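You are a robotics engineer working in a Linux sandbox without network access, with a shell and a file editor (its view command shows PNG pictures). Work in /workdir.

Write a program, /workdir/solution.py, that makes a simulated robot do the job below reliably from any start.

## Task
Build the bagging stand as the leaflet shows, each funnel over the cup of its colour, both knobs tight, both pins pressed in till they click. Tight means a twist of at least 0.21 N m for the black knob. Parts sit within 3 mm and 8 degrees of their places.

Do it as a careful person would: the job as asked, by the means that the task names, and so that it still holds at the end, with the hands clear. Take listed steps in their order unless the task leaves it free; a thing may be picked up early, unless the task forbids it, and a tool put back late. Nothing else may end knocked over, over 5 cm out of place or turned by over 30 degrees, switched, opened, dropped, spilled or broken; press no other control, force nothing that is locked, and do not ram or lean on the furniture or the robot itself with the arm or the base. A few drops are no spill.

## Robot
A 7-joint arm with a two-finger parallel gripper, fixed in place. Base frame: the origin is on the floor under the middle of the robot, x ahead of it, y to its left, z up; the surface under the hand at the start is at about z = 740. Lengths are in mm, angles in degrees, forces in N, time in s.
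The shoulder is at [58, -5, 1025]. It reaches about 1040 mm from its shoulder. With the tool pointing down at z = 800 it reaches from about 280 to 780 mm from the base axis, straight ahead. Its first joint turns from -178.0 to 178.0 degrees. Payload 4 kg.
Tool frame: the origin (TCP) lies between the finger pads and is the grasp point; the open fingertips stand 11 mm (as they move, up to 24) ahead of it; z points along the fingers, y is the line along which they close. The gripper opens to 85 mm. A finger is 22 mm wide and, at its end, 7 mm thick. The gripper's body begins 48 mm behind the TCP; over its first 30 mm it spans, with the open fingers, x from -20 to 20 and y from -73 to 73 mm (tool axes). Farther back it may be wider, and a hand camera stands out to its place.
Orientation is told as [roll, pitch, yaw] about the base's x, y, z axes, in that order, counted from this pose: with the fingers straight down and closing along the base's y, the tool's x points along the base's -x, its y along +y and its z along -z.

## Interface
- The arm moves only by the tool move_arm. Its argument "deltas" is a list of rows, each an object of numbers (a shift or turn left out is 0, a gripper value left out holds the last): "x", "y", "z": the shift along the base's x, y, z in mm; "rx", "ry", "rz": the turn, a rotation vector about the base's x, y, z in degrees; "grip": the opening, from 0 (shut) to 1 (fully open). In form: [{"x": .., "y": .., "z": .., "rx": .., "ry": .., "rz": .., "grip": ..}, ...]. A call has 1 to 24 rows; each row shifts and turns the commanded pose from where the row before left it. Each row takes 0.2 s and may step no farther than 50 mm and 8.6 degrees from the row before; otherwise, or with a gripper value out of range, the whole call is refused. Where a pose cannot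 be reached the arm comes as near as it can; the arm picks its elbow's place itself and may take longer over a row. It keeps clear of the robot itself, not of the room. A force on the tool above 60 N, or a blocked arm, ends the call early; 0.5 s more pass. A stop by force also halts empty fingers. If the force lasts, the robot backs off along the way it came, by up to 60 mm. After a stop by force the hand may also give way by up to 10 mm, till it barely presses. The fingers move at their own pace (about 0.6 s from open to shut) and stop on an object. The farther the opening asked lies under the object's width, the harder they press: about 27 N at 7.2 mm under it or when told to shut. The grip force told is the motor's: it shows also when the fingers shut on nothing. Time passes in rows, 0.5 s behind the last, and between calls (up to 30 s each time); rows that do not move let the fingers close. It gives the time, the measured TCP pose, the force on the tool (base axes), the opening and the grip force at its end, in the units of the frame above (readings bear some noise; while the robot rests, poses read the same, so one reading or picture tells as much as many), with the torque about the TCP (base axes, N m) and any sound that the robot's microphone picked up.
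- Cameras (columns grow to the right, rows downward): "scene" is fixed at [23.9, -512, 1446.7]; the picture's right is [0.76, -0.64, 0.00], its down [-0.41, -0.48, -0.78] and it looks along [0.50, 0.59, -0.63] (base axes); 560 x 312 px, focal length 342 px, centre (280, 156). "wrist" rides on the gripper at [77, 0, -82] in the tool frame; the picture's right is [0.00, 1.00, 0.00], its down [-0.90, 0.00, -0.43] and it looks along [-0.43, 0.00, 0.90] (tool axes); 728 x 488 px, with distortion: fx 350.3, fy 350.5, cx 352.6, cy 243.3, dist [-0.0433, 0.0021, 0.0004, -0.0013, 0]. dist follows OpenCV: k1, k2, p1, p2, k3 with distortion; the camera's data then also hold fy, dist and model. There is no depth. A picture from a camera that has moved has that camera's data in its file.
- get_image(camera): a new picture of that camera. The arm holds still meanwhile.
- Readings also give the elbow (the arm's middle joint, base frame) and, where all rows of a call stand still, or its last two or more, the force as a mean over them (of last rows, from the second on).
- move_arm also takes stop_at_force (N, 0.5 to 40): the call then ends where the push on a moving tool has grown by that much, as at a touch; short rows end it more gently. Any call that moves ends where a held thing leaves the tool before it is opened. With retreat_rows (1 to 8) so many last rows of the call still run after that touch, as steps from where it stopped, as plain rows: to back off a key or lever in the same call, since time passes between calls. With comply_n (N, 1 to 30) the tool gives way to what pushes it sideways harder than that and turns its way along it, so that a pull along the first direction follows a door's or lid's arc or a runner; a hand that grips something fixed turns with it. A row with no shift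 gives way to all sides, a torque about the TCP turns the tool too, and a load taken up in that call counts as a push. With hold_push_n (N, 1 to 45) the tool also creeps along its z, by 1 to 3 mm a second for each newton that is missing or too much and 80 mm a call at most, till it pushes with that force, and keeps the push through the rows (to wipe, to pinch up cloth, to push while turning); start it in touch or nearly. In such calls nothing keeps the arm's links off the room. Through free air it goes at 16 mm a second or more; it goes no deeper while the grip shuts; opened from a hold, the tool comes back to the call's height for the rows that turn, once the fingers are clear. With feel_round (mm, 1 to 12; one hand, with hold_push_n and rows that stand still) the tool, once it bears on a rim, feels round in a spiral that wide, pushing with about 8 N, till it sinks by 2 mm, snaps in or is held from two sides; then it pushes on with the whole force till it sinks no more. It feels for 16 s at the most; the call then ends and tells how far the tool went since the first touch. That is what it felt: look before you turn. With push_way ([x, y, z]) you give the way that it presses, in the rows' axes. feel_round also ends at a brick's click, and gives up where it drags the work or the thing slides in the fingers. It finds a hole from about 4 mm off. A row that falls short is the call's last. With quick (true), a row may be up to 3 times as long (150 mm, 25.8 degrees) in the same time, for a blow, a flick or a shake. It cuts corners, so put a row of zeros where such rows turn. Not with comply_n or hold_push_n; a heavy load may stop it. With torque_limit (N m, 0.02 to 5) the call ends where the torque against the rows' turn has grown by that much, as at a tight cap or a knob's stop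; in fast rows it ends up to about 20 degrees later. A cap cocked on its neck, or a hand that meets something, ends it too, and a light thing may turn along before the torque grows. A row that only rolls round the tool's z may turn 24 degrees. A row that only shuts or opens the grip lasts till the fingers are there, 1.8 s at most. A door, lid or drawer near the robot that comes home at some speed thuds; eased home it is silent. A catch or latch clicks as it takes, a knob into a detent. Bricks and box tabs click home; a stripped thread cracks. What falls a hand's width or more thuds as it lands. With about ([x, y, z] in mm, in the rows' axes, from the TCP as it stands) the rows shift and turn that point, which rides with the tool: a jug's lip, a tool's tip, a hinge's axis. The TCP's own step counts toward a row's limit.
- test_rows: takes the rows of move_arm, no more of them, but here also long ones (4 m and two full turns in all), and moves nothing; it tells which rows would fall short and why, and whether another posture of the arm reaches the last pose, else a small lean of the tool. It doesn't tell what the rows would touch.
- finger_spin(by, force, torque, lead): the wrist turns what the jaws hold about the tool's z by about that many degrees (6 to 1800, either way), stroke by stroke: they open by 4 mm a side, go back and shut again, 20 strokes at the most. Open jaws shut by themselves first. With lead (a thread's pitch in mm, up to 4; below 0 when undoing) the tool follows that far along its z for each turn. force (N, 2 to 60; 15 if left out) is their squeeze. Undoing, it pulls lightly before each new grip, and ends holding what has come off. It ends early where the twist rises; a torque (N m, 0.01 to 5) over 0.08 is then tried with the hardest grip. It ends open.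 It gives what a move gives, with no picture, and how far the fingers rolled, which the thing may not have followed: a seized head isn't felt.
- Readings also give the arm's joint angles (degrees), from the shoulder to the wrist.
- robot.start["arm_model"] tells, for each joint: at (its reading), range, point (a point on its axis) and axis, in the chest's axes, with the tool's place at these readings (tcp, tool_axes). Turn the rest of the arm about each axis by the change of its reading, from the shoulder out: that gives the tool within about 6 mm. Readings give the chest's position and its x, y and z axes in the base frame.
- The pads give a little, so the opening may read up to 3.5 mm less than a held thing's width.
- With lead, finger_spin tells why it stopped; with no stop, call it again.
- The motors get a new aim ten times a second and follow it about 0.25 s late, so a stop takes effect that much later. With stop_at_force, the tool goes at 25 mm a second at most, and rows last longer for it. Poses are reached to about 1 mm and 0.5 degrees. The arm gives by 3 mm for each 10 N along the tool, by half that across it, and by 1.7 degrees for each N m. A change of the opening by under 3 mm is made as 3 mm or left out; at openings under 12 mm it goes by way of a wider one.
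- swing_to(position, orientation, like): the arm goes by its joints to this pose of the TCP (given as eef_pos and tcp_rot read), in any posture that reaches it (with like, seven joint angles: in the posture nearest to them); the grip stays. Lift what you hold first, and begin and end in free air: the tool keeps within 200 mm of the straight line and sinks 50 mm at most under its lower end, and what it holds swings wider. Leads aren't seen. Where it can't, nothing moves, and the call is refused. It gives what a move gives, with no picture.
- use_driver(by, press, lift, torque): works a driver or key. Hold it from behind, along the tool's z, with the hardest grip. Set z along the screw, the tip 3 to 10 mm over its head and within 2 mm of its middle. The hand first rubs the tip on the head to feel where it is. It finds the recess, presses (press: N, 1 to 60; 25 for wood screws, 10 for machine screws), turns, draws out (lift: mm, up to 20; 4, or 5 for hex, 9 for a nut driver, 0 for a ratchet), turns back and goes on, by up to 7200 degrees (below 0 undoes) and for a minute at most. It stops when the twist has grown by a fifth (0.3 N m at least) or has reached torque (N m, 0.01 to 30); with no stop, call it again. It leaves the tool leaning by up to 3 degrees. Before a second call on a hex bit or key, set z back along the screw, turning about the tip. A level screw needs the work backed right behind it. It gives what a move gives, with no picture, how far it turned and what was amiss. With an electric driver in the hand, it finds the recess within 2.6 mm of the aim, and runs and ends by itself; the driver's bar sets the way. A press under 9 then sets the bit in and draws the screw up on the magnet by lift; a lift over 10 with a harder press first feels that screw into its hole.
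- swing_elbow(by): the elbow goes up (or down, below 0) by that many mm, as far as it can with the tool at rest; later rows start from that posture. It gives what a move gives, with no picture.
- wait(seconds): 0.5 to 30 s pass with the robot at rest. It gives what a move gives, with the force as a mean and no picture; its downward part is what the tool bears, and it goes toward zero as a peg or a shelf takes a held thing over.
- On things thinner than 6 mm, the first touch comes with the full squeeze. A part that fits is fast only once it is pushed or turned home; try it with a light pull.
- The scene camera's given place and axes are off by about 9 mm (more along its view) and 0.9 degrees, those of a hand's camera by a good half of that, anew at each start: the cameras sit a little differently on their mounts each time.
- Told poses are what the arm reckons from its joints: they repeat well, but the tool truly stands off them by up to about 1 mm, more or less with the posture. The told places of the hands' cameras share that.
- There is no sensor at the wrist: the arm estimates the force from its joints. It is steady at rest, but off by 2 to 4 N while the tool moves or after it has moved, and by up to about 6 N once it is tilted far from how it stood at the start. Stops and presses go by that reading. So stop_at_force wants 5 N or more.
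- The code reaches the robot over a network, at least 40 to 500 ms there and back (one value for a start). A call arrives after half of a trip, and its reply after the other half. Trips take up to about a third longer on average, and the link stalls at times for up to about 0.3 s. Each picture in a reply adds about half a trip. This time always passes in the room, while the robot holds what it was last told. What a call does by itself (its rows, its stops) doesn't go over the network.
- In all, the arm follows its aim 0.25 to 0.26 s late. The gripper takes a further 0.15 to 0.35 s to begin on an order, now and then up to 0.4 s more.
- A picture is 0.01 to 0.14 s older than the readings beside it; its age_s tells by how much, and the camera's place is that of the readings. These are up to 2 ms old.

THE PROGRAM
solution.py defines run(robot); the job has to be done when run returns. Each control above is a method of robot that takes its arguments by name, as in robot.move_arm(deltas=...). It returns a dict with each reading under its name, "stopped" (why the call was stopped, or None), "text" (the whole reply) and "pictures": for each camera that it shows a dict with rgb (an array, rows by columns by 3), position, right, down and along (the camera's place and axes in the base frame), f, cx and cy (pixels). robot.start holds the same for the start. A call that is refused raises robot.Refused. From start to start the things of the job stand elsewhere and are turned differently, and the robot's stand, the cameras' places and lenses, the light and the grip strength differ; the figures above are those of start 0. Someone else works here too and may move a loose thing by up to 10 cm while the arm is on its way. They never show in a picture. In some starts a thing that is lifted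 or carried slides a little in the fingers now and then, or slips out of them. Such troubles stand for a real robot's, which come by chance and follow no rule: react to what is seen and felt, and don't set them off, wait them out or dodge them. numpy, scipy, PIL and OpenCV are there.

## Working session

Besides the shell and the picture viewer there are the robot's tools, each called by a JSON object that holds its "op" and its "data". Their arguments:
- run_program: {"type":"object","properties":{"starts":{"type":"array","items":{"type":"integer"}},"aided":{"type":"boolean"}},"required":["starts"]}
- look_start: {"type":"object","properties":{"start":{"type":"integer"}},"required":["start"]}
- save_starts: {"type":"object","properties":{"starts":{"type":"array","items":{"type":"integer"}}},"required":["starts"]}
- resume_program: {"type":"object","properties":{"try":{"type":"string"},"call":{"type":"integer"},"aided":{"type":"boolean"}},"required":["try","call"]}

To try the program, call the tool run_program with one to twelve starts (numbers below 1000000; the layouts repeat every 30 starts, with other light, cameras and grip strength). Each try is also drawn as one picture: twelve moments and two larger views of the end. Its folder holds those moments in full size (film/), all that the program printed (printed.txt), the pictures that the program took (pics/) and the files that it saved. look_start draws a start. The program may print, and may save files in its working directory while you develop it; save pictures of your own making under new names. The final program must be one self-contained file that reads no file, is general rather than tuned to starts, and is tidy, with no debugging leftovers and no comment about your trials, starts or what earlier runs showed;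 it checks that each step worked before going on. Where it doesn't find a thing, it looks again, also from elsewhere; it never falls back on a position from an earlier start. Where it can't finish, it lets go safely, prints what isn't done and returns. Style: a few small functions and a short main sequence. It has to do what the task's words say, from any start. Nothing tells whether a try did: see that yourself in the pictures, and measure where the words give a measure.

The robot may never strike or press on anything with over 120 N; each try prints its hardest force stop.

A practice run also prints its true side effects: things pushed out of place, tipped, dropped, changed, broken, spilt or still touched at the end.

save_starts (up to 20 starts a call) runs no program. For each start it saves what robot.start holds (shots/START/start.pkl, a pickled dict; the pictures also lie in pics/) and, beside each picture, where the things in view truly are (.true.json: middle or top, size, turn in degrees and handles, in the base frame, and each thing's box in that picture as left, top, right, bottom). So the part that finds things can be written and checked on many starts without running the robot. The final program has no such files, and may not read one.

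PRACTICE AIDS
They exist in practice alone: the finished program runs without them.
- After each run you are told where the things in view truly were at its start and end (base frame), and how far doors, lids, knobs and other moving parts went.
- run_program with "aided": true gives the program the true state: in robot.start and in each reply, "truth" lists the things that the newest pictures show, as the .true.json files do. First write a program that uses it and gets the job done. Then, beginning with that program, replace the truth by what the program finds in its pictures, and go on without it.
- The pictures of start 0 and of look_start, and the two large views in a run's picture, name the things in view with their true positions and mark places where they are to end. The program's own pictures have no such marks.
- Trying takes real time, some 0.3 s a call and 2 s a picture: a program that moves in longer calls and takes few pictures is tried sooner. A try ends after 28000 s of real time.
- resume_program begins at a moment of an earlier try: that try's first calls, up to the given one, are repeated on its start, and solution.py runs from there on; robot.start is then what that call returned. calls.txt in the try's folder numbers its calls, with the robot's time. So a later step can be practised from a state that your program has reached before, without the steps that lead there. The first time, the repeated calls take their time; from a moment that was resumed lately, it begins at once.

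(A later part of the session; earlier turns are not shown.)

```bash
cd /workdir && ls dev dev/src runs && wc -l dev/src/*.py && cat runs/011_start0/log.txt | head -120
```

```text
dev:
base.py
build.py
cal.pkl
core.py
dims.py
ef.sh
evalfind.py
lay.py
lib.py
meas.py
mont.py
src
v0.py

dev/src:
10_geometry.py
20_models.py
30_fit.py
40_find.py
50_arm.py
60_plan.py
70_bench.py
80_work.py
90_main.py

runs:
002_start1
004_start0
005_start0
005_start2
006_start18
007_start23
008_start0
009_start61
009_start62
009_start63
009_start64
009_start66
009_start68
009_start70
009_start74
009_start76
009_start77
009_start78
009_start84
010_start0
010_start64
011_start0
  191 dev/src/10_geometry.py
   78 dev/src/20_models.py
  139 dev/src/30_fit.py
  225 dev/src/40_find.py
  216 dev/src/50_arm.py
  135 dev/src/60_plan.py
  127 dev/src/70_bench.py
  263 dev/src/80_work.py
   41 dev/src/90_main.py
 1415 total
#0 [ 468.9 -274.4 1004.3] [ -17.   28.   28.   80.  -13.   75. -135.] [0. 0. 0.] 85.20 
#1 [ 469.  -273.8 1120.3] [ -18.   26.   30.   61.  -12.   95. -136.] [-1.  -1.  -0.8] 85.20 
#2 [ 449.7 -120.6 1194.9] [-11.  -5.   6.  90.  -0.  70.   3.] [-1.8 -2.6  0.3] 85.20 
#3 look
board 0.55
#4 [ 339.7  469.9 1026. ] [ 46.  34. -38.  74.  37.  78. -87.] [-1.8 -0.2  1. ] 85.20 
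#5 look
#6 [ 339.2  299.  1026.3] [ 22.  12. -43. 102.  26.  63. -74.] [-2.5 -0.9 -0.9] 85.20 
#7 look
#8 [ 339.2  128.9 1026.3] [  2.  -9. -26. 120.   5.  54. -31.] [-1.3 -2.   0. ] 85.20 
#9 look
#10 [ 339.1  -41.1 1026.6] [ -5. -14.   6. 124.  -2.  53.  12.] [-1.3 -1.   0.3] 85.20 
#11 look
#12 [ 338.7 -210.6 1026.3] [-12.  -2.  35. 114. -13.  57.  54.] [-2.  -1.7  0.2] 85.20 
#13 look
#14 [ 521.3 -220.5 1022.7] [-12.  15.  29. 103. -34.  47.  59.] [-1.6 -2.6  0. ] 85.20 
#15 look
#16 [ 520.6 -100.  1023.5] [  6.   7.  26. 112. -20.  37.  33.] [-2.4 -0.9 -1.3] 85.20 
#17 look
#18 [ 521.    59.7 1022.5] [ 28.   6.  19. 113.   5.  34. -13.] [-1.8 -2.   0.9] 85.20 
#19 look
#20 [ 520.7  250.  1023. ] [ 49.  16.  14.  99.  19.  44. -48.] [-1.5 -1.7 -0.5] 85.20 
#21 look
#22 [ 520.9  370.2 1023.3] [ 59.  27.  14.  83.  18.  53. -56.] [-1.7 -2.   0. ] 85.20 
#23 look
#24 [ 520.3  489.6 1022.5] [ 63.  40.  13.  59.  16.  65. -59.] [-2.7 -2.4  1.6] 85.20 
#25 look
#26 [467.3 178.7 978.9] [  8.  16. -14. 102.  -2.  52.  59.] [ 0.4 -0.7 -0.3] 85.20 
#27 look
#28 [464.6  83.6 978.2] [ 35.  16.  20. 103.   6.  58. -98.] [-2.4 -0.8  1.4] 85.20 
#29 look
calibrated [459.19 128.31 739.92] [ -0.    -0.   -89.96] [  2.11   0.03 -11.51] leaflet 0.65
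blue funnel 0.66 [-263.21  103.43   39.74] 4.64
yellow funnel 0.75 [-359.86 -117.56   38.7 ] 0.46
red funnel 0.67 [-384.09   63.87   30.07] 0.11
blue cup 0.66 [-204.99   30.2    36.58] 0.22
yellow cup 0.65 [-336.39  203.9    26.04] 0.08
red cup 0.68 [-243.81 -126.63   34.33] 0.22
keeper 0.59 [294.79 -35.85  15.38] 0.85
left tube 0.71 [ 37.87 173.93  34.12] 0.45
left knob 0.86 [ 299.54 -171.05   11.68] 9.90
left washer 0.66 [284.52 221.47   2.91] 1.52
right tube 0.58 [165.64 169.37  34.29] 0.46
right knob 0.67 [298.34 312.03   9.91] 1.00
right washer 0.54 [189.84  69.95  13.05] 1.89
=== state0 at call 29 time 36.40 real 58
plan blue cup True 0.04 57 leans 0.22 0.00
#30 [488.8 336.  847.2] [ 31.  43. -12.  82.  11.  56. -11.] [-1.5 -0.3  0.8] 57.20 
#31 [ 461.6  319.2 1021.6] [ 30.  30. -14.  72.   7.  78.  -9.] [-2.5  0.4 -0.4] 57.20 
#32 [ 462.5  315.2 1019.6] [37. 29. -2. 73.  2. 78. -4.] [-1.3 -0.2 -0.2] 57.20 
#33 [489.3 334.2 846. ] [38. 43. -1. 82.  1. 55. -4.] [-1.8 -0.1  0.9] 57.20 
#34 look
confirm blue cup 0.76 [-0.66 -0.3  -0.02] 0.28 | truth [1.4 2.  0.5] tilt 0
#35 [488.7 333.4 841.9] [37. 43. -1. 83.  1. 54. -3.] [-0.6 -1.4  0.3] 57.20 
#36 [488.5 333.2 801.2] [37. 46. -1. 85.  1. 48. -3.] [-2.3 -1.2  1.8] 57.20 
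#37 [488.7 333.1 801.4] [37. 46. -1. 85.  1. 48. -3.] [-1.5 -0.9  0.9] 40.80 
#38 [488.5 332.6 826.5] [37. 44. -1. 84.  1. 52. -3.] [-1.7 -0.3 -2.7] 40.80 
#39 [556.4 200.7 824.9] [19. 44. -5. 85.  4. 52. 35.] [-1.2 -0.5  0.9] 40.80 
#40 look
held 0.79 [ 1.73 -1.11  0.4 ] [0.11 0.18 0.  ] | truth [0.5 3.1 0.7] tilt 0
board 0.68 [-0.21 -0.88 -0.26] [-0.    0.   -0.18]
#41 [555.3 198.3 825.1] [18. 44. -5. 85.  4. 51. 35.] [-0.8  0.   0. ] 40.80 
#42 [556.1 199.2 804.8] [18. 45. -5. 86.  4. 49. 35.] [-2.8  2.2  0.8] 40.80 
lowered to -1.60
#43 [556.3 198.3 805. ] [18. 45. -5. 86.  4. 49. 35.] [-3.  -0.5  0.2] 50.00 
#44 [555.8 197.9 850.2] [18. 42. -6. 84.  4. 55. 35.] [-1.1 -0.3  0.5] 50.00 
#45 look
board 0.69 [-0.29  0.27 -0.18] [ 0.    0.   -0.14]
seated? blue cup 0.73 [ 0.18 -0.5  -3.73] 0.40 | truth [ 0.4  1.6 -2.7] tilt 0
#46 [481.4 243.6 986.9] [ 72.  16.  32. 113.  31.  34. -41.] [-2.2 -3.1 -0.6] 84.80 
#47 look
#48 [548.8 196.  989.5] [26. 20.  6. 96. -2. 46.  0.] [-0.8 -1.7 -0.5] 84.80 
#49 look
#50 [527.3 115.3 985.2] [-20.  15. -22. 114. -36.  32.  43.] [-0.8 -2.1  1. ] 84.80 
#51 look
search blue cup None 0.63 [-71.95  97.61  38.2 ]
plan blue cup True 0.08 57 leans 0.41 0.00
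#52 [556.3 200.  847.8] [17. 42. -9. 84.  8. 54. 32.] [-0.9 -0.1  0. ] 56.80 
#53 look
confirm blue cup 0.73 [-0.3  -1.07 -0.03] 0.75 | truth [0.6 2.7 0.9] tilt 0
#54 [556.4 197.9 843.2] [16. 42. -9. 84.  7. 54. 33.] [-3.1 -0.5 -0.2] 56.80 
#55 [556.  198.2 803. ] [16. 46. -9. 86.  8. 49. 32.] [-0.7  1.4 -0.1] 56.80 
#56 [555.9 198.4 803.4] [16. 46. -9. 86.  8. 49. 33.] [-4.2  1.5  0. ] 40.80 
#57 [556.6 198.  828.2] [16. 44. -9. 85.  7. 52. 33.] [-1.2  0.4 -0.3] 40.80 
#58 [556.  199.9 825. ] [16. 44. -9. 85.  8. 52. 32.] [-0.5  0.1 -0.8] 40.80 
#59 look
held 0.77 [ 1.97 -1.1  -0.03] [ 0.11  0.02 -0.  ] | truth [1.2 3.1 0.4] tilt 0
board 0.71 [ 0.39 -0.44 -0.2 ] [-0.    0.   -0.15]
#60 [556.2 195.8 824.3] [16. 44. -9. 85.  8. 52. 33.] [-1.   0.1 -1.9] 40.80 
#61 look
held 0.77 [-0.   -0.    0.01] [ 0.08  0.03 -0.  ] | truth [0.9 2.4 0.7] tilt 0
board 0.69 [-0.38  0.09  0.47] [ 0.    0.   -0.18]
#62 [556.2 197.9 826.4] [16. 44. -9. 85.  8. 52. 33.] [-0.7 -0.3 -1.5] 40.80 
#63 [555.6 198.3 806.2] [16. 46. -9. 86.  8. 50. 32.] [-2.7  2.5  0.8] 40.80 
lowered to -0.90
#64 [555.5 197.4 805. ] [16. 46. -9. 86.  8. 50. 33.] [-3.1 -0.2 -0.1] 50.00 
#65 [555.2 197.5 850. ] [ 16.  42. -10.  84.   7.  55.  33.] [-0.3 -0.9  0.6] 50.00 
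#66 look
board 0.69 [0.26 0.34 0.18] [ 0.    0.   -0.13]
seated? blue cup 0.75 [-0.14 -0.69 -3.72] 0.14 | truth [ 0.4  2.1 -3.1] tilt 0
#67 [481.5 243.6 986.7] [ 67.  15.  26. 113.  34.  34. -44.] [-1.2 -1.1 -0.3] 84.80 
#68 look
#69 [549.8 196.2 988.6] [21. 20. -1. 96.  1. 45. -3.] [-1.3 -1.9  0.6] 84.80 
#70 look
#71 [527.7 115.6 985.6] [-26.  16. -29. 114. -31.  31.  38.] [-1.  -1.  -0.2] 84.80 
#72 look
search blue cup None 0.74 [-71.26  97.29  36.84]
plan blue cup True 0.09 57 leans 0.15 0.00
#73 [556.8 198.9 846.8] [ 14.  43. -14.  84.  12.  55.  30.] [-2.5  0.  -0.1] 56.80 
#74 look
confirm blue cup 0.71 [-0.37 -0.73  0.16] 0.80 | truth [0.9 3.1 2.1] tilt 0
#75 [557.  197.6 841.4] [ 13.  43. -14.  84.  11.  55.  30.] [-2.5 -0.8  0. ] 56.80 
#76 [556.7 198.  801. ] [ 13.  47. -14.  86.  12.  49.  29.] [-1.1 -1.2  0.7] 56.80 
#77 [556.5 198.2 801.5] [ 13.  47. -14.  86.  12.  50.  30.] [-4.2  0.2  0.3] 41.20 
#78 [556.9 197.8 827. ] [ 13.  44. -14.  84.  12.  53.  30.] [-0.7 -1.   0.3] 41.20 
#79 [557.2 200.1 824.6] [ 14.  45. -14.  85.  12.  52.  29.] [-2.  -1.   0.2] 41.20 
#80 look
held 0.54 [ 2.88 -1.01 -1.82] [ 0.25 -0.08  0.  ] | truth [0.9 2.6 1. ] tilt 2
board 0.69 [ 0.13 -0.32  0.34] [-0.    0.   -0.19]
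#81 [555.  195.8 823. ] [ 13.  44. -14.  86.  12.  51.  29.] [-3.2 -0.7 -0.7] 41.20 
```

```bash
cd /workdir && cat dev/src/10_geometry.py dev/src/20_models.py
```

```text
"""Builds the bagging stand of the leaflet. Lengths are in mm, angles in degrees."""
import itertools
from dataclasses import dataclass, field, replace
from functools import cached_property, lru_cache

import cv2
import numpy as np
from numpy.linalg import inv, norm
from scipy import ndimage
from scipy.spatial.transform import Rotation
# dbg-begin
import os, pickle, time, traceback
np.set_printoptions(precision=2, suppress=True, linewidth=200)
LOG = []
def log(*a): LOG.append(" ".join(f"{x:.2f}" if isinstance(x, (float, np.floating)) else str(x) for x in a))
# dbg-end

# ---------------------------------------------------------------- geometry

X, Y, Z = np.eye(3)
TOOL_DOWN = np.diag([-1.0, 1.0, -1.0])


def unit(v):
    return v / (norm(v, axis=-1, keepdims=True) + 1e-12)


def wrap(angle):
    return (angle + 180) % 360 - 180


def turn(rotation_vector):
    return cv2.Rodrigues(np.radians(np.array(rotation_vector, float)))[0]


def turn_of(rotation):
    return Rotation.from_matrix(rotation).as_rotvec(degrees=True)


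def angle_between(a, b):
    return np.degrees(np.arctan2(norm(np.cross(a, b)), np.dot(a, b)))


def turn_onto(a, b):
    """The shortest rotation that takes direction a to direction b."""
    axis = np.cross(a, b)
    if norm(axis) < 1e-9:
        axis = np.cross(a, X if abs(a[0]) < 0.9 else Y)
    return turn(unit(axis) * angle_between(a, b))


def pose(place=(0, 0, 0), rotation=np.eye(3)):
    matrix = np.eye(4)
    matrix[:3, :3], matrix[:3, 3] = rotation, place
    return matrix


def nudge(six):
    return pose(six[:3], turn(six[3:]))


def apply(frame, points):
    return np.asarray(points, float) @ frame[:3, :3].T + frame[:3, 3]


def ring(radius, height, count):
    """Points on a level circle and their tangents."""
    angles = (np.arange(count) + 0.5) * 2 * np.pi / count
    out = np.c_[np.cos(angles), np.sin(angles), np.zeros(count)]
    return np.c_[radius * out + height * Z, -out[:, 1], out[:, 0], out[:, 2]]


def stroke(a, b, spacing):
    """Points on a straight edge and their tangents."""
    count = int(np.clip(norm(b - a) / spacing, 1, 24))
    share = (np.arange(count)[:, None] + 0.5) / count
    return np.c_[a + share * (b - a), np.tile(unit(b - a), (count, 1))]


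class Lathe:
    """A solid of revolution about z, from the (radius, height) corners of its section."""
    CELL = 0.1

    def __init__(self, *section):
        self.section = np.array(section, float)
        radius, height = self.section.max(0)
        self.section[:, 1] -= height / 2
        self.half = np.array([radius, radius, height / 2])
        self.span = self.half[1:] + 4
        solid = np.zeros((int(2 * self.span[1] / self.CELL) + 2, int(self.span[0] / self.CELL) + 2), np.uint8)
        cv2.fillPoly(solid, [np.round((self.section + [0, self.span[1]]) / self.CELL).astype(np.int32)], 1)
        self.table = self.CELL * (ndimage.distance_transform_edt(1 - solid) - ndimage.distance_transform_edt(solid))
        rings = [ring(r, z, int(np.clip(2.2 * r, 10, 48))) for r, z in self.section if r > 0]
        self.rims = np.vstack(rings)
        self.hull = self.rims[:, :3]

    def distance(self, points):
        r, z = np.hypot(points[..., 0], points[..., 1]), points[..., 2]
        r_in, z_in = np.minimum(r, self.span[0]), np.clip(z, -self.span[1], self.span[1])
        near = self.table[((z_in + self.span[1]) / self.CELL + 0.5).astype(int), (r_in / self.CELL + 0.5).astype(int)]
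        return near + np.hypot(r - r_in, z - z_in)

    def edges(self, eye):
        """Its rims, and the lines where its flanks turn away from the eye."""
        found = [self.rims]
        for (r1, z1), (r2, z2) in zip(self.section, self.section[1:]):
            if z2 - z1 > 3:
                cosine = (r1 + (r2 - r1) / (z2 - z1) * (eye[2] - z1)) / (np.hypot(*eye[:2]) + 1e-9)
                for side in (-1, 1) if abs(cosine) < 1 else ():
                    angle = np.arctan2(eye[1], eye[0]) + side * np.arccos(cosine)
                    out = np.array([np.cos(angle), np.sin(angle), 0])
                    found.append(stroke(r1 * out + z1 * Z, r2 * out + z2 * Z, 2.5))
        return np.vstack(found)


class Block:
    """A box about the origin, with (x, y, radius) bores along z."""

    def __init__(self, size, bores=(), lines=()):
        self.half, self.bores = np.array(size) / 2, bores
        self.hull = np.array(list(itertools.product((-1, 1), repeat=3))) * self.half
        pairs = [(a, b) for a, b in itertools.combinations(self.hull, 2) if np.count_nonzero(a - b) == 1]
        rims = [stroke(np.array(a, float), np.array(b, float), 2.5) for a, b in [*pairs, *lines]]
        for (x, y, radius), side in itertools.product(bores, (-1, 1)):
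            rims.append(ring(radius, side * self.half[2], int(np.clip(2.2 * radius, 16, 32))) + [x, y, 0, 0, 0, 0])
        self.rims = np.vstack(rims)

    def distance(self, points):
        over = abs(points) - self.half
        gap = norm(np.maximum(over, 0), axis=-1) + np.minimum(over.max(-1), 0)
        for x, y, radius in self.bores:
            gap = np.maximum(gap, radius - np.hypot(points[..., 0] - x, points[..., 1] - y))
        return gap

    def edges(self, eye):
        return self.rims


@dataclass(eq=False)
class Thing:
    name: str
    shape: object
    pose: np.ndarray
    colour: str = ""
    score: float = 0.0
    checked: bool = False

    @property
    def place(self):
        return self.pose[:3, 3]

    @property
    def corners(self):
        return apply(self.pose, self.shape.hull)

    @cached_property
    def bounds(self):
        return self.corners.min(0), self.corners.max(0)

    def moved(self, frame):
        return replace(self, pose=frame @ self.pose)

    def local(self, points):
        return (points - self.place) @ self.pose[:3, :3]

    def distance(self, points):
        return self.shape.distance(self.local(points))

    def hides(self, points, eye):
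        """Which of the points lie behind this thing, seen from the eye."""
        start = self.local(points)
        way = self.local(eye) - start
        cuts = (np.array([-1, 1])[:, None, None] * self.shape.half - start) / (way + 1e-9)
        enter, leave = np.maximum(cuts.min(0).max(1), 0), np.minimum(cuts.max(0).min(1), 1)
        hidden = leave > enter
        if hidden.any():
            along = np.linspace(enter[hidden], leave[hidden], 32)[..., None]
            hidden[hidden] = (self.shape.distance(start[hidden] + along * way[hidden]) < -0.25).any(0)
        return hidden


def box(name, low, high, bores=()):
    low, high = np.array(low, float), np.array(high, float)
    middle = (low + high) / 2
    return Thing(name, Block(abs(high - low), [(x - middle[0], y - middle[1], r) for x, y, r in bores]), pose(middle))


def standing(name, shape, x, y, z):
    return Thing(name, shape, pose((x, y, z + shape.half[2])))


# ---------------------------------------------------------------- the kit and the hand
# The board's frame lies on the table under the board's middle: x to the robot's right, y away from it.

TABLE_Z = 740
BOARD_TOP, BASE_TOP, ROD_TOP = 9, 24, 123
ROW_Y, SEAT_X, ROD_X = 97, (-72, 0, 72), (-124, 124)
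PIN_X, PIN_Y = -60, (27, -5)

CUP = Lathe((0, 0), (20.5, 0), (20.5, 52), (18.5, 52), (18.5, 2), (0, 2))
FUNNEL = Lathe((10.7, 0), (12, 0), (13, 2), (13, 20), (18, 20), (18, 23), (14, 23), (28, 46), (28, 60),
               (25.7, 60), (25.7, 46), (10.7, 23))
TUBE = Lathe((4.7, 0), (9, 0), (9, 70), (4.7, 70))
WASHER = Lathe((4.7, 0), (11, 0), (11, 8), (4.7, 8))
KNOB = Lathe((4.3, 0), (9, 0), (9, 6), (14.8, 6), (14.8, 18), (4.3, 18))
PIN = Lathe((0, 0), (3, 0), (3, 48), (1, 52), (0, 52))
ROD = Lathe((0, 0), (4, 0), (4, ROD_TOP - BASE_TOP - 1.5), (2.8, ROD_TOP - BASE_TOP), (0, ROD_TOP - BASE_TOP))
BRIDGE = Block((276, 48, 8), [(x, 0, 13.7) for x in SEAT_X] + [(x, 0, 4.7) for x in ROD_X])
PAD = Block((150, 56, 11), [(-60, y, 3.8) for y in (-16, 16)], [((-45, -28, 5.5), (-45, 28, 5.5))])
KEEPER = Block((54, 18, 12), [(x, 0, 3.8) for x in (-16, 16)])

TABLE = box("table", (-2000, -2000, -100), (2000, 2000, 0))
BOARD = box("board", (-370, -160, 0), (370, 160, BOARD_TOP))
BASE = box("base", (-142, -27, BOARD_TOP), (142, 137, BASE_TOP),
           [(x, ROW_Y, 21.3) for x in SEAT_X] + [(PIN_X, y, 3.2) for y in PIN_Y])
RODS = [standing("rod", ROD, x, ROW_Y, BASE_TOP) for x in ROD_X]
RACKS = [box("rack", (-322, -90, BOARD_TOP), (-278, 150, 31), [(-300, y, 13.7) for y in (-60, 30, 120)]),
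         box("rack", (-233, -90, BOARD_TOP), (-177, 150, 17), [(-205, y, 21.3) for y in (-60, 30, 120)]),
         box("rack", (275, 120, BOARD_TOP), (345, 140, 24.5), [(x, 130, 3.8) for x in (288, 332)])]
PEGS = [standing("peg", Lathe((0, 0), (radius, 0), (radius, height), (0, height)), x, y, BOARD_TOP)
        for radius, height, places in ((3.8, 20, [(190, 130), (245, 130)]), (3.8, 4, [(190, 70), (245, 70)]),
                                       (3.6, 6, [(310, 75), (310, 13)]), (2.7, 6, [(220, 6), (220, -26)]))
        for x, y in places]
CLEATS = ([box("cleat", (x - 5, -130, BOARD_TOP), (x + 5, -70, 21)) for x in (-36, 36)]
          + [box("cleat", (x - 5, -143, BOARD_TOP), (x + 5, -77, 17)) for x in (210, 300)])
LANDMARKS = [BOARD, BASE, *RODS, *RACKS, *PEGS]
NEXT_BENCH = [box("neighbour", (450, 20, 0), (900, 330, 35)), box("neighbour", (450, 280, 0), (900, 500, 270))]

# The leaflet's frame lies on the table under the middle of its lower edge; the sheet leans back from there.
LEAFLET_SLOPE = pose((0, 0, 2), turn(62 * X))
LEAFLET_GRID = ([((x, -140, 1), (x, 126, 1)) for x in (-203, -101.5, 0, 101.5, 203)]
                + [((-203, y, 1), (203, y, 1)) for y in (-140, -51, 37)])
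LEAFLET = Thing("leaflet", Block((420, 297, 2), lines=LEAFLET_GRID), LEAFLET_SLOPE @ pose((0, 148.5, -1)))
BEHIND_LEAFLET = Thing("leaflet", Block((420, 297, 200)), LEAFLET_SLOPE @ pose((0, 148.5, -102)))
FUNNELS_ON_LEAFLET = [apply(LEAFLET_SLOPE, ring(5, 0, 12)[:, :3] + (x, 62, 0)) for x in (127, 150, 173)]


def fingertip(width):
    """How far the fingertips stand ahead of the TCP at this opening."""
    return np.sqrt(57.5 ** 2 - (width / 2 - 5.5) ** 2) - 33


def link(a, b, breadth):
    """A finger link between two joints in the tool's y-z plane."""
    a, b = np.array([0, *a]), np.array([0, *b])
    along = unit(b - a)
    return Thing("hand", Block((breadth, 12, norm(b - a) + 10)), pose((a + b) / 2, np.c_[X, np.cross(along, X), along]))


@lru_cache(maxsize=None)
def hand(width):
    """The gripper, its cameras and the wrist as boxes in the tool's frame."""
    face, tip = width / 2, fingertip(width)
    knuckle = (min(62.5, 56 + 0.14 * width), -63.5 - 0.27 * width)
    finger = [box("pad", (-11, face, tip - 37.5), (11, face + 7.5, tip)),
              box("hand", (-10, face + 7, tip - 42), (10, face + 13.5, tip - 6)),
              link((face + 7.5, tip - 44.5), (face + 25.5, tip - 51), 28),
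              link((face + 7.5, tip - 44.5), (13, -77.5), 39),
              link((face + 25.5, tip - 51), knuckle, 36),
              link((30.6, -83.5), knuckle, 28)]
    body = [box("hand", (-18, -28, -80), (18, 28, -48)),
            box("hand", (-20, -42, -105), (20, 42, -70)),
            box("hand", (-56, -17, -122), (-30, 17, -82)),
            box("hand", (30, -47, -172), (82, 47, -132)),
            box("camera", (60, -18, -128), (102, 18, -82)),
            Thing("hand", Lathe((0, 0), (46, 0), (46, 160), (39, 200), (39, 255), (0, 255)), pose((0, 0, -227)))]
    return finger + [part.moved(pose(rotation=turn(180 * Z))) for part in finger] + body
```

```bash
cd /workdir && cat dev/src/50_arm.py dev/src/60_plan.py
```

```text
# ---------------------------------------------------------------- the arm

SHOULDER, UPPER_ARM, FOREARM, WRIST_TO_TCP = np.array([60, 0, 1025.0]), 420.8, 314.4, 309.5
JOINT_AXES, JOINT_LIMITS = [Z, Y, -Z, Y, -Z, Y, -Z], np.array([175, 126, 175, 145, 175, 117, 175])
NEAREST, FARTHEST = 255, 722


class Trouble(Exception):
    """A step that did not work out."""


def tool_at(joints):
    frame = pose(SHOULDER)
    for axis, angle, length in zip(JOINT_AXES, joints, (0, UPPER_ARM, 0, FOREARM, 0, WRIST_TO_TCP, 0)):
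        frame = frame @ pose(rotation=turn(axis * angle)) @ pose(length * Z)
    return frame @ pose(rotation=turn(180 * Z))


def wrist_of(tool):
    return tool[:3, 3] - WRIST_TO_TCP * tool[:3, 2] - SHOULDER


def posture(tool):
    """The most comfortable joint angles for a tool pose, and how uncomfortable they are (inf: out of reach)."""
    wrist = wrist_of(tool)
    if not NEAREST - 1 < norm(wrist) < FARTHEST + 1:
        return None, np.inf
    q4 = np.arccos((wrist @ wrist - UPPER_ARM ** 2 - FOREARM ** 2) / (2 * UPPER_ARM * FOREARM))
    q3 = np.radians(np.arange(-70, 71, 7))
    ahead, aside = FOREARM * np.sin(q4) * np.array([np.cos(q3), -np.sin(q3)])
    out = np.sqrt(np.maximum(wrist[:2] @ wrist[:2] - aside ** 2, 1))
    q2 = np.arctan2(out, wrist[2]) - np.arctan2(ahead, UPPER_ARM + FOREARM * np.cos(q4))
    q1 = np.arctan2(wrist[1], wrist[0]) - np.arctan2(aside, out)
    forearm = Rotation.from_euler("ZYZ", np.c_[q1, q2, -q3]).as_matrix() @ turn(np.degrees(q4) * Y)
    rest = forearm.transpose(0, 2, 1) @ tool[:3, :3] @ turn(180 * Z)
    joints = np.degrees(np.c_[q1, q2, q3, np.full(len(q3), q4), -np.arctan2(rest[:, 1, 2], rest[:, 0, 2]),
                              np.arccos(np.clip(rest[:, 2, 2], -1, 1)), -np.arctan2(rest[:, 2, 1], -rest[:, 2, 0])])
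    joints = np.r_[joints, wrap(joints * (1, 1, 1, 1, 1, -1, 1) + (0, 0, 0, 0, 180, 0, 180))]
    room = JOINT_LIMITS - abs(joints)
    costs = (((joints[:, 2] / 45) ** 2 + (joints[:, 4] / 70) ** 2 + (joints[:, 6] / 130) ** 2) / 2
             + (np.maximum(25 - room, 0) ** 2).sum(1) / 400 + max(norm(wrist) - 690, 0) / 30)
    costs[(room.min(1) < 3) | np.tile(out < 50, 2)] = np.inf
    return joints[costs.argmin()], costs.min()


def within_reach(tool):
    """The pose, shifted towards or away from the robot as far as needed to be reached."""
    wrist = wrist_of(tool)
    out = np.sqrt(max(np.clip(norm(wrist), NEAREST, FARTHEST) ** 2 - wrist[2] ** 2, 0))
    return pose(unit(wrist * (1, 1, 0)) * (out - norm(wrist[:2]))) @ tool


def between(start, goal):
    """Poses along the straight way to the goal; the hand's camera never swings round by the robot's side."""
    def split(tool):
        lean = turn_onto(-Z, tool[:3, 2])
        bearing, facing = [np.degrees(np.arctan2(way[1], way[0])) for way in (tool[:3, 3], lean.T @ tool[:3, 0])]
        return np.r_[tool[:3, 3], turn_of(lean), bearing + wrap(facing - bearing)]

    a, b = split(start), split(goal)
    b[6] = a[6] + wrap(b[6] - a[6]) if abs(wrap(b[6] - a[6])) < 25 else b[6]
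    count = int(max(norm((b - a)[:3]) / 40, (norm((b - a)[3:6]) + abs(b - a)[6]) / 8)) + 1
    return [pose(v[:3], turn(v[3:6]) @ turn((v[6] + 180) * Z) @ TOOL_DOWN) for v in np.linspace(a, b, count + 1)[1:]]


def difference(a, b):
    """How far apart two poses are, in mm and in degrees."""
    return norm(a[:3, 3] - b[:3, 3]), norm(turn_of(a[:3, :3] @ b[:3, :3].T))


class Arm:
    """The robot's controls in terms of tool poses."""

    def __init__(self, robot):
        self.robot, self.correction, self.held = robot, np.eye(4), None
        self.read(robot.start)
        self.aim = self.tool
        self.mount = inv(self.tool) @ camera_pose(robot.start["pictures"]["wrist"])

    def read(self, reply):
        self.tool = pose(reply["eef_pos"], Rotation.from_euler("xyz", reply["tcp_rot"], True).as_matrix() @ TOOL_DOWN)
        self.width, self.joints = reply["grip_width"], np.array(reply["joint angles"])
        self.force, self.stopped, self.text = np.array(reply["wrist_force"]), reply.get("stopped"), reply.get("text", "")
        self.calls = getattr(self, "calls", -1) + 1; self.reply = reply  # dbg
        log(f"#{self.calls}", self.tool[:3, 3].round(1), self.joints.round(), self.force, self.width, self.stopped or "")  # dbg

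    def command(self, control, **arguments):
        try:
            self.read(getattr(self.robot, control)(**arguments))
        except self.robot.Refused as refusal:
            raise Trouble(f"{control} was refused: {refusal}") from None
        self.aim = self.tool

    def follow(self, poses, width=None, **options):
        """Moves through the poses, a row each. Tells whether nothing stopped it."""
        for first in range(0, len(poses), 24):
            chain = [self.aim, *poses[first:first + 24]]
            steps = [np.r_[b[:3, 3] - a[:3, 3], turn_of(b[:3, :3] @ a[:3, :3].T)] for a, b in zip(chain, chain[1:])]
            rows = [dict(zip(("x", "y", "z", "rx", "ry", "rz"), step.tolist())) for step in steps]
            grip = {} if width is None else {"grip": float(np.clip(width / 85, 0, 1))}
            self.command("move_arm", deltas=[{**row, **grip} for row in rows], **options)
            if self.stopped or max(difference(self.tool, chain[-1])) > 6:
                return False
            self.aim = chain[-1]
        return True

    def go(self, goal, **options):
        return self.follow(between(self.aim, goal), **options)

    def grip(self, width):
        self.follow([self.aim], width)

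    def swing(self, goal):
        angles = Rotation.from_matrix(goal[:3, :3] @ TOOL_DOWN).as_euler("xyz", True)
        self.command("swing_to", position=goal[:3, 3].tolist(), orientation=angles.tolist(),
                     like=posture(goal)[0].tolist())

    def contorted(self):
        """Whether the joints have drifted far from the comfortable posture for the pose."""
        joints, _ = posture(self.tool)
        return joints is not None and abs(self.joints - joints).max() > 50

    def look(self):
        reply = self.robot.get_image(camera="wrist")
        self.calls += 1; self.truth = reply.get("truth"); log(f"#{self.calls} look")  # dbg
        return View(reply["pictures"]["wrist"], self.mount, self.correction, self.width)

    def looking(self, eye, target, top):
        """The tool pose that puts the camera at the eye, facing the target, with the picture's top that way."""
        along = unit(target - eye)
        right = unit(np.cross(along, top))
        return within_reach(pose(eye, np.c_[right, np.cross(along, right), along]) @ inv(self.mount))


# ---------------------------------------------------------------- keeping clear

def skin_of(thing, spacing):
    """Points all over the outside of a thing."""
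    half = thing.shape.half
    if isinstance(thing.shape, Block):
        grid = np.array(list(itertools.product(*[np.linspace(-h, h, 2 + int(2 * h / spacing)) for h in half])))
        return apply(thing.pose, grid[np.isclose(abs(grid), half).any(1)])
    corners = thing.shape.section
    outline = np.vstack([np.linspace(a, b, 1 + int(norm(b - a) / spacing), endpoint=False)
                         for a, b in zip(corners, np.roll(corners, -1, 0))])
    return apply(thing.pose, np.vstack([ring(r, z, 6 + int(6.3 * r / spacing))[:, :3] for r, z in outline if r > 0]))


@lru_cache(maxsize=None)
def hand_skin(width):
    """Points on the hand, each with the berth it needs: little at the fingertips, more farther back."""
    points = np.vstack([skin_of(part, 5 if part.place[2] > -20 else 9 if part.place[2] > -110 else 15)
                        for part in hand(width)])
    return np.c_[points, np.interp(fingertip(width) - points[:, 2], (0, 15, 110, 250), (0.7, 1.5, 4, 12))]


def room_for(tool, skin, obstacles, enough=30):
    """The least room to spare between the skin's points, carried by the tool, and the obstacles."""
    points, room = apply(tool, skin[:, :3]), enough
    low, high = points.min(0) - enough, points.max(0) + enough
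    for thing in obstacles:
        least, most = thing.bounds
        if (least < high).all() and (most > low).all():
            near = ((points > least - room - 12) & (points < most + room + 12)).all(1)
            room = np.min(thing.distance(points[near]) - skin[near, 3], initial=room)
            if room < 0:
                break
    return room


def clear_way(start, goal, skin, obstacles):
    """The lowest way up, across and down that keeps a good berth."""
    rooms = [min(room_for(end, skin, obstacles), 15) for end in (start, goal)]
    for height in (0, *(max(start[2, 3], goal[2, 3]) + np.arange(0, 300, 25))):
        over_start, over_goal = [pose(max(height - end[2, 3], 0) * Z) @ end for end in (start, goal)]
        legs = [between(start, over_start), between(over_start, over_goal), between(over_goal, goal)]
        legs = [[within_reach(tool) for tool in leg] for leg in legs]
        needed = min(rooms[0], 3) - 1, 14, min(rooms[1], 3) - 1
        if all(room_for(tool, skin, obstacles) >= least for leg, least in zip(legs, needed) for tool in leg):
            way = [start, *legs[0], *legs[1], *legs[2]]
            return [tool for a, b in zip(way, way[1:]) if max(difference(a, b)) > 1e-3
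                    for tool in (between(a, b) if difference(a, b)[0] > 48 else [b])]
    raise Trouble("no clear way")


def straighten(arm, goal, skin, obstacles):
    """Swings, high over the table, into the comfortable posture for the goal."""
    def aloft(tool, height):
        radius = np.hypot(*tool[:2, 3])
        return within_reach(pose([*tool[:2, 3] * np.clip(radius, 420, 560) / radius, height], tool[:3, :3]))

    for height in TABLE_Z + np.arange(280, 500, 50):
        start, end = aloft(arm.tool, height), aloft(goal, height)
        joints = [posture(tool)[0] for tool in (start, end)]
        sweep = np.linspace(arm.joints + joints[0] - posture(within_reach(arm.tool))[0], joints[1], 15)
        if min(room_for(tool_at(angles), skin, obstacles, 60) for angles in sweep) >= 60:
            break
    arm.follow(clear_way(arm.aim, start, skin, obstacles))
    arm.swing(end)


def travel(arm, goal, obstacles, width=None):
    """Takes the hand, and what it holds, to the goal without touching anything."""
    skin = hand_skin(round(max(arm.width, width or 0)))
    if arm.held:
        skin = np.r_[skin, np.pad(skin_of(arm.held, 8), ((0, 0), (0, 1)))]
    for attempt in range(3):
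        if attempt or arm.contorted():
            straighten(arm, goal, skin, obstacles)
        if arm.follow(clear_way(arm.aim, goal, skin, obstacles), width) and max(difference(arm.tool, goal)) < 2.5:
            return
        if arm.stopped:
            raise Trouble(f"stopped on the way: {arm.stopped}")
    raise Trouble("could not reach a pose")


# ---------------------------------------------------------------- planning grasps

@dataclass(frozen=True, eq=False)
class Kind:
    """How a kind of part is handled. It is held across its own y axis."""
    width: float            # between the pads
    entry: float            # how far above its seat it begins to engage
    holds: tuple            # (x, z, spin): where the pads take it, best first
    depths: tuple           # how far the fingertips reach past that point, best first
    lean: float             # the most that the hand may lean when it sets the part in
    reversible: bool = False
    lying: float = 90       # its tilt when it lies on its side


KINDS = {CUP: Kind(41, 8, ((0, 14, 0), (0, 4, 0)), (12, 6), 25),
         TUBE: Kind(18, ROD_TOP - BASE_TOP, ((0, 22, 0), (0, 8, 0)), (14, 7, 3, 0), 25, True),
         BRIDGE: Kind(48, ROD_TOP - BASE_TOP - 70, ((0, 0, 0),), (9, 2.5), 15, True),
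         WASHER: Kind(22, ROD_TOP - BASE_TOP - 78, ((0, 0, 0),), (2.8, 1, -1), 15, True),
         KNOB: Kind(29, 10, ((0, 3, 0),), (7, 4, 1), 0),
         FUNNEL: Kind(56, 20, ((0, 23, 0),), (12, 6), 25, lying=71),
         PIN: Kind(6, 13, ((0, 16, 0), (0, 4, 0)), (10, 2), 15),
         PAD: Kind(56, 40, tuple((x, 0, spin) for x in (0, -20, 20, 36) for spin in (0, 180)), (4, 2), 35),
         KEEPER: Kind(18, 29, ((0, 0, 0),), (4.5, 2.5, 0.5), 25, True)}
RELEASE = 9
LEANS = (0, 12, -12, 24, -24, 35, -35, 45, -45, 55, -55, 70, -70, 90, -90)


@lru_cache(maxsize=None)
def symmetries(shape):
    """The turns that leave a part as it is."""
    spins = range(0, 360, 15) if isinstance(shape, Lathe) else (0,) if shape is PAD else (0, 180)
    flips = (0, 180) if KINDS[shape].reversible else (0,)
    return [pose(rotation=turn(flip * X) @ turn(spin * Z)) for flip in flips for spin in spins]


@lru_cache(maxsize=None)
def grasps(shape):
    """(cost, lean, tool pose in the part's frame), cheapest first."""
    kind, found = KINDS[shape], []
    for (i, (x, z, spin)), (j, depth), lean in itertools.product(enumerate(kind.holds), enumerate(kind.depths), LEANS):
        tool = pose((x, 0, z), turn(spin * Z) @ turn(lean * Y) @ TOOL_DOWN) @ pose((depth - fingertip(kind.width)) * Z)
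        found.append((0.3 * (i // 2 if shape is PAD else i) + 0.6 * j + abs(lean) / 20, lean, tool))
    return sorted(found, key=lambda grasp: grasp[0])


def best_tool(tools, widths, ways, obstacles, part):
    """Of these poses of the hand round a part, the most comfortable one with room for the fingers and the ways out."""
    best = (np.inf, None)
    rated = [(posture(tool)[1] + (np.degrees(np.arccos(np.clip(-tool[2, 2], -1, 1))) / 50) ** 2, tool, thing)
             for tool, thing in zip(tools, part) if tool[2, 2] < -0.4]
    for cost, tool, thing in sorted(rated, key=lambda option: option[0]):
        if cost >= best[0]:
            break
        shut, opened = [hand_skin(round(width)) for width in widths]
        checks = [(tool, shut, obstacles)] + [(way(tool), opened, [*obstacles, thing]) for way in ways]
        if all(room_for(*check, 3) >= 0 and np.isfinite(posture(check[0])[1]) for check in checks):
            body = opened[opened[:, 2] < -15]
            cost += max(0, 12 - min(room_for(way(tool), body, obstacles, 12) for way in ways)) / 6
            fingers = opened[opened[:, 2] >= -15]
            tall = [other for other in obstacles if other.bounds[1][2] > apply(tool, fingers[:, :3])[:, 2].min()]
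            cost += max(0, 5 - room_for(tool, fingers, tall, 5)) / 5
            best = min(best, (cost, tool), key=lambda option: option[0])
    return best


def raised(height):
    return lambda tool: pose(height * Z) @ tool


def drawn_back(distance):
    return lambda tool: tool @ pose(-distance * Z)


@dataclass
class Plan:
    pick: np.ndarray        # the tool's pose on the part
    opening: float          # of the fingers on the way there
    place: np.ndarray       # the tool's pose with the part at its goal
    goal: np.ndarray        # the part's pose there, turned as the hand brings it
    cost: float


def plan_move(part, goals, obstacles, most_lean, entry):
    """The best way to take a part and set it at one of the goals, or None."""
    kind, best = KINDS[part.shape], None
    ways_in = [drawn_back(d) for d in (0, 15, 40)] + [raised(20)]
    ways_out = [raised(h) for h in np.linspace(0, entry + 25, 3 + int(entry / 15))]
    turns = symmetries(part.shape)
    for (cost, lean, grasp), gap in itertools.product(grasps(part.shape), (16, 8)):
        cost += (16 - gap) / 8
        if abs(lean) > most_lean or (best and cost >= best.cost):
            continue
        pick_cost, pick = best_tool([part.pose @ way @ grasp for way in turns], (kind.width, kind.width + gap),
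                                    ways_in, obstacles, itertools.repeat(part))
        if pick is None:
            continue
        ends = [replace(part, pose=goal @ way) for goal in goals for way in turns if way[2, 2] > 0]
        place_cost, place = best_tool([end.pose @ grasp for end in ends], (kind.width, kind.width + RELEASE),
                                      ways_out, obstacles, ends)
        if place is not None and (best is None or cost + pick_cost + place_cost < best.cost):
            best = Plan(pick, kind.width + gap, place, place @ inv(grasp), cost + pick_cost + place_cost)
    return best


def free_spots(part, tilt, bench, obstacles):
    """Poses on roomy level spots where the part can be left with that tilt."""
    found = []
    for support, x, y in itertools.product((BOARD, BASE), range(-340, 341, 20), range(-130, 131, 20)):
        top, radius = support.bounds[1][2], norm(part.shape.half[::2] if tilt else part.shape.half[:2])
        foot = ring(radius + 8, top - 1, 16)[:, :3] + (x, y, 0)
        if (support.distance(foot) < 0).all():
            above = apply(bench.board, [(x, y, top + 12), (x, y, top + 60), (x, y, top + 110)])
            room = min(thing.distance(above).min() for thing in obstacles if thing.bounds[1][2] > above[0, 2] - 10.5)
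            comfort = min(room - radius, 70) - abs(np.hypot(*above[0, :2]) - 540) / 8
            found += [(comfort, np.array([x, y, top]))] if room > radius + 18 else []
    spots = []
    for _, spot in sorted(found, key=lambda option: -option[0]):
        spots += [spot] if all(norm(spot - other) > 55 for other in spots) else []
    lying = [turn(yaw * Z) @ turn(tilt * Y) for yaw in (range(0, 360, 45) if tilt else (0, 90))]
    return [bench.board @ pose(spot - (part.shape.hull @ way.T)[:, 2].min() * Z, way) for spot in spots[:4] for way in lying]


def plan_part(part, seat, bench):
    """A plan that sets the part on its seat or, failing that, leaves it where it is easier to take. Tells which."""
    kind, obstacles = KINDS[part.shape], bench.obstacles(part)
    direct = plan_move(part, [seat], obstacles, kind.lean, kind.entry)
    if direct:
        return direct, True
    for tilt in (0, kind.lying):
        plan = plan_move(part, free_spots(part, tilt, bench, obstacles), obstacles, 90, 0)
        if plan:
            return plan, False
    raise Trouble(f"found no way to take the {part.name}")
```

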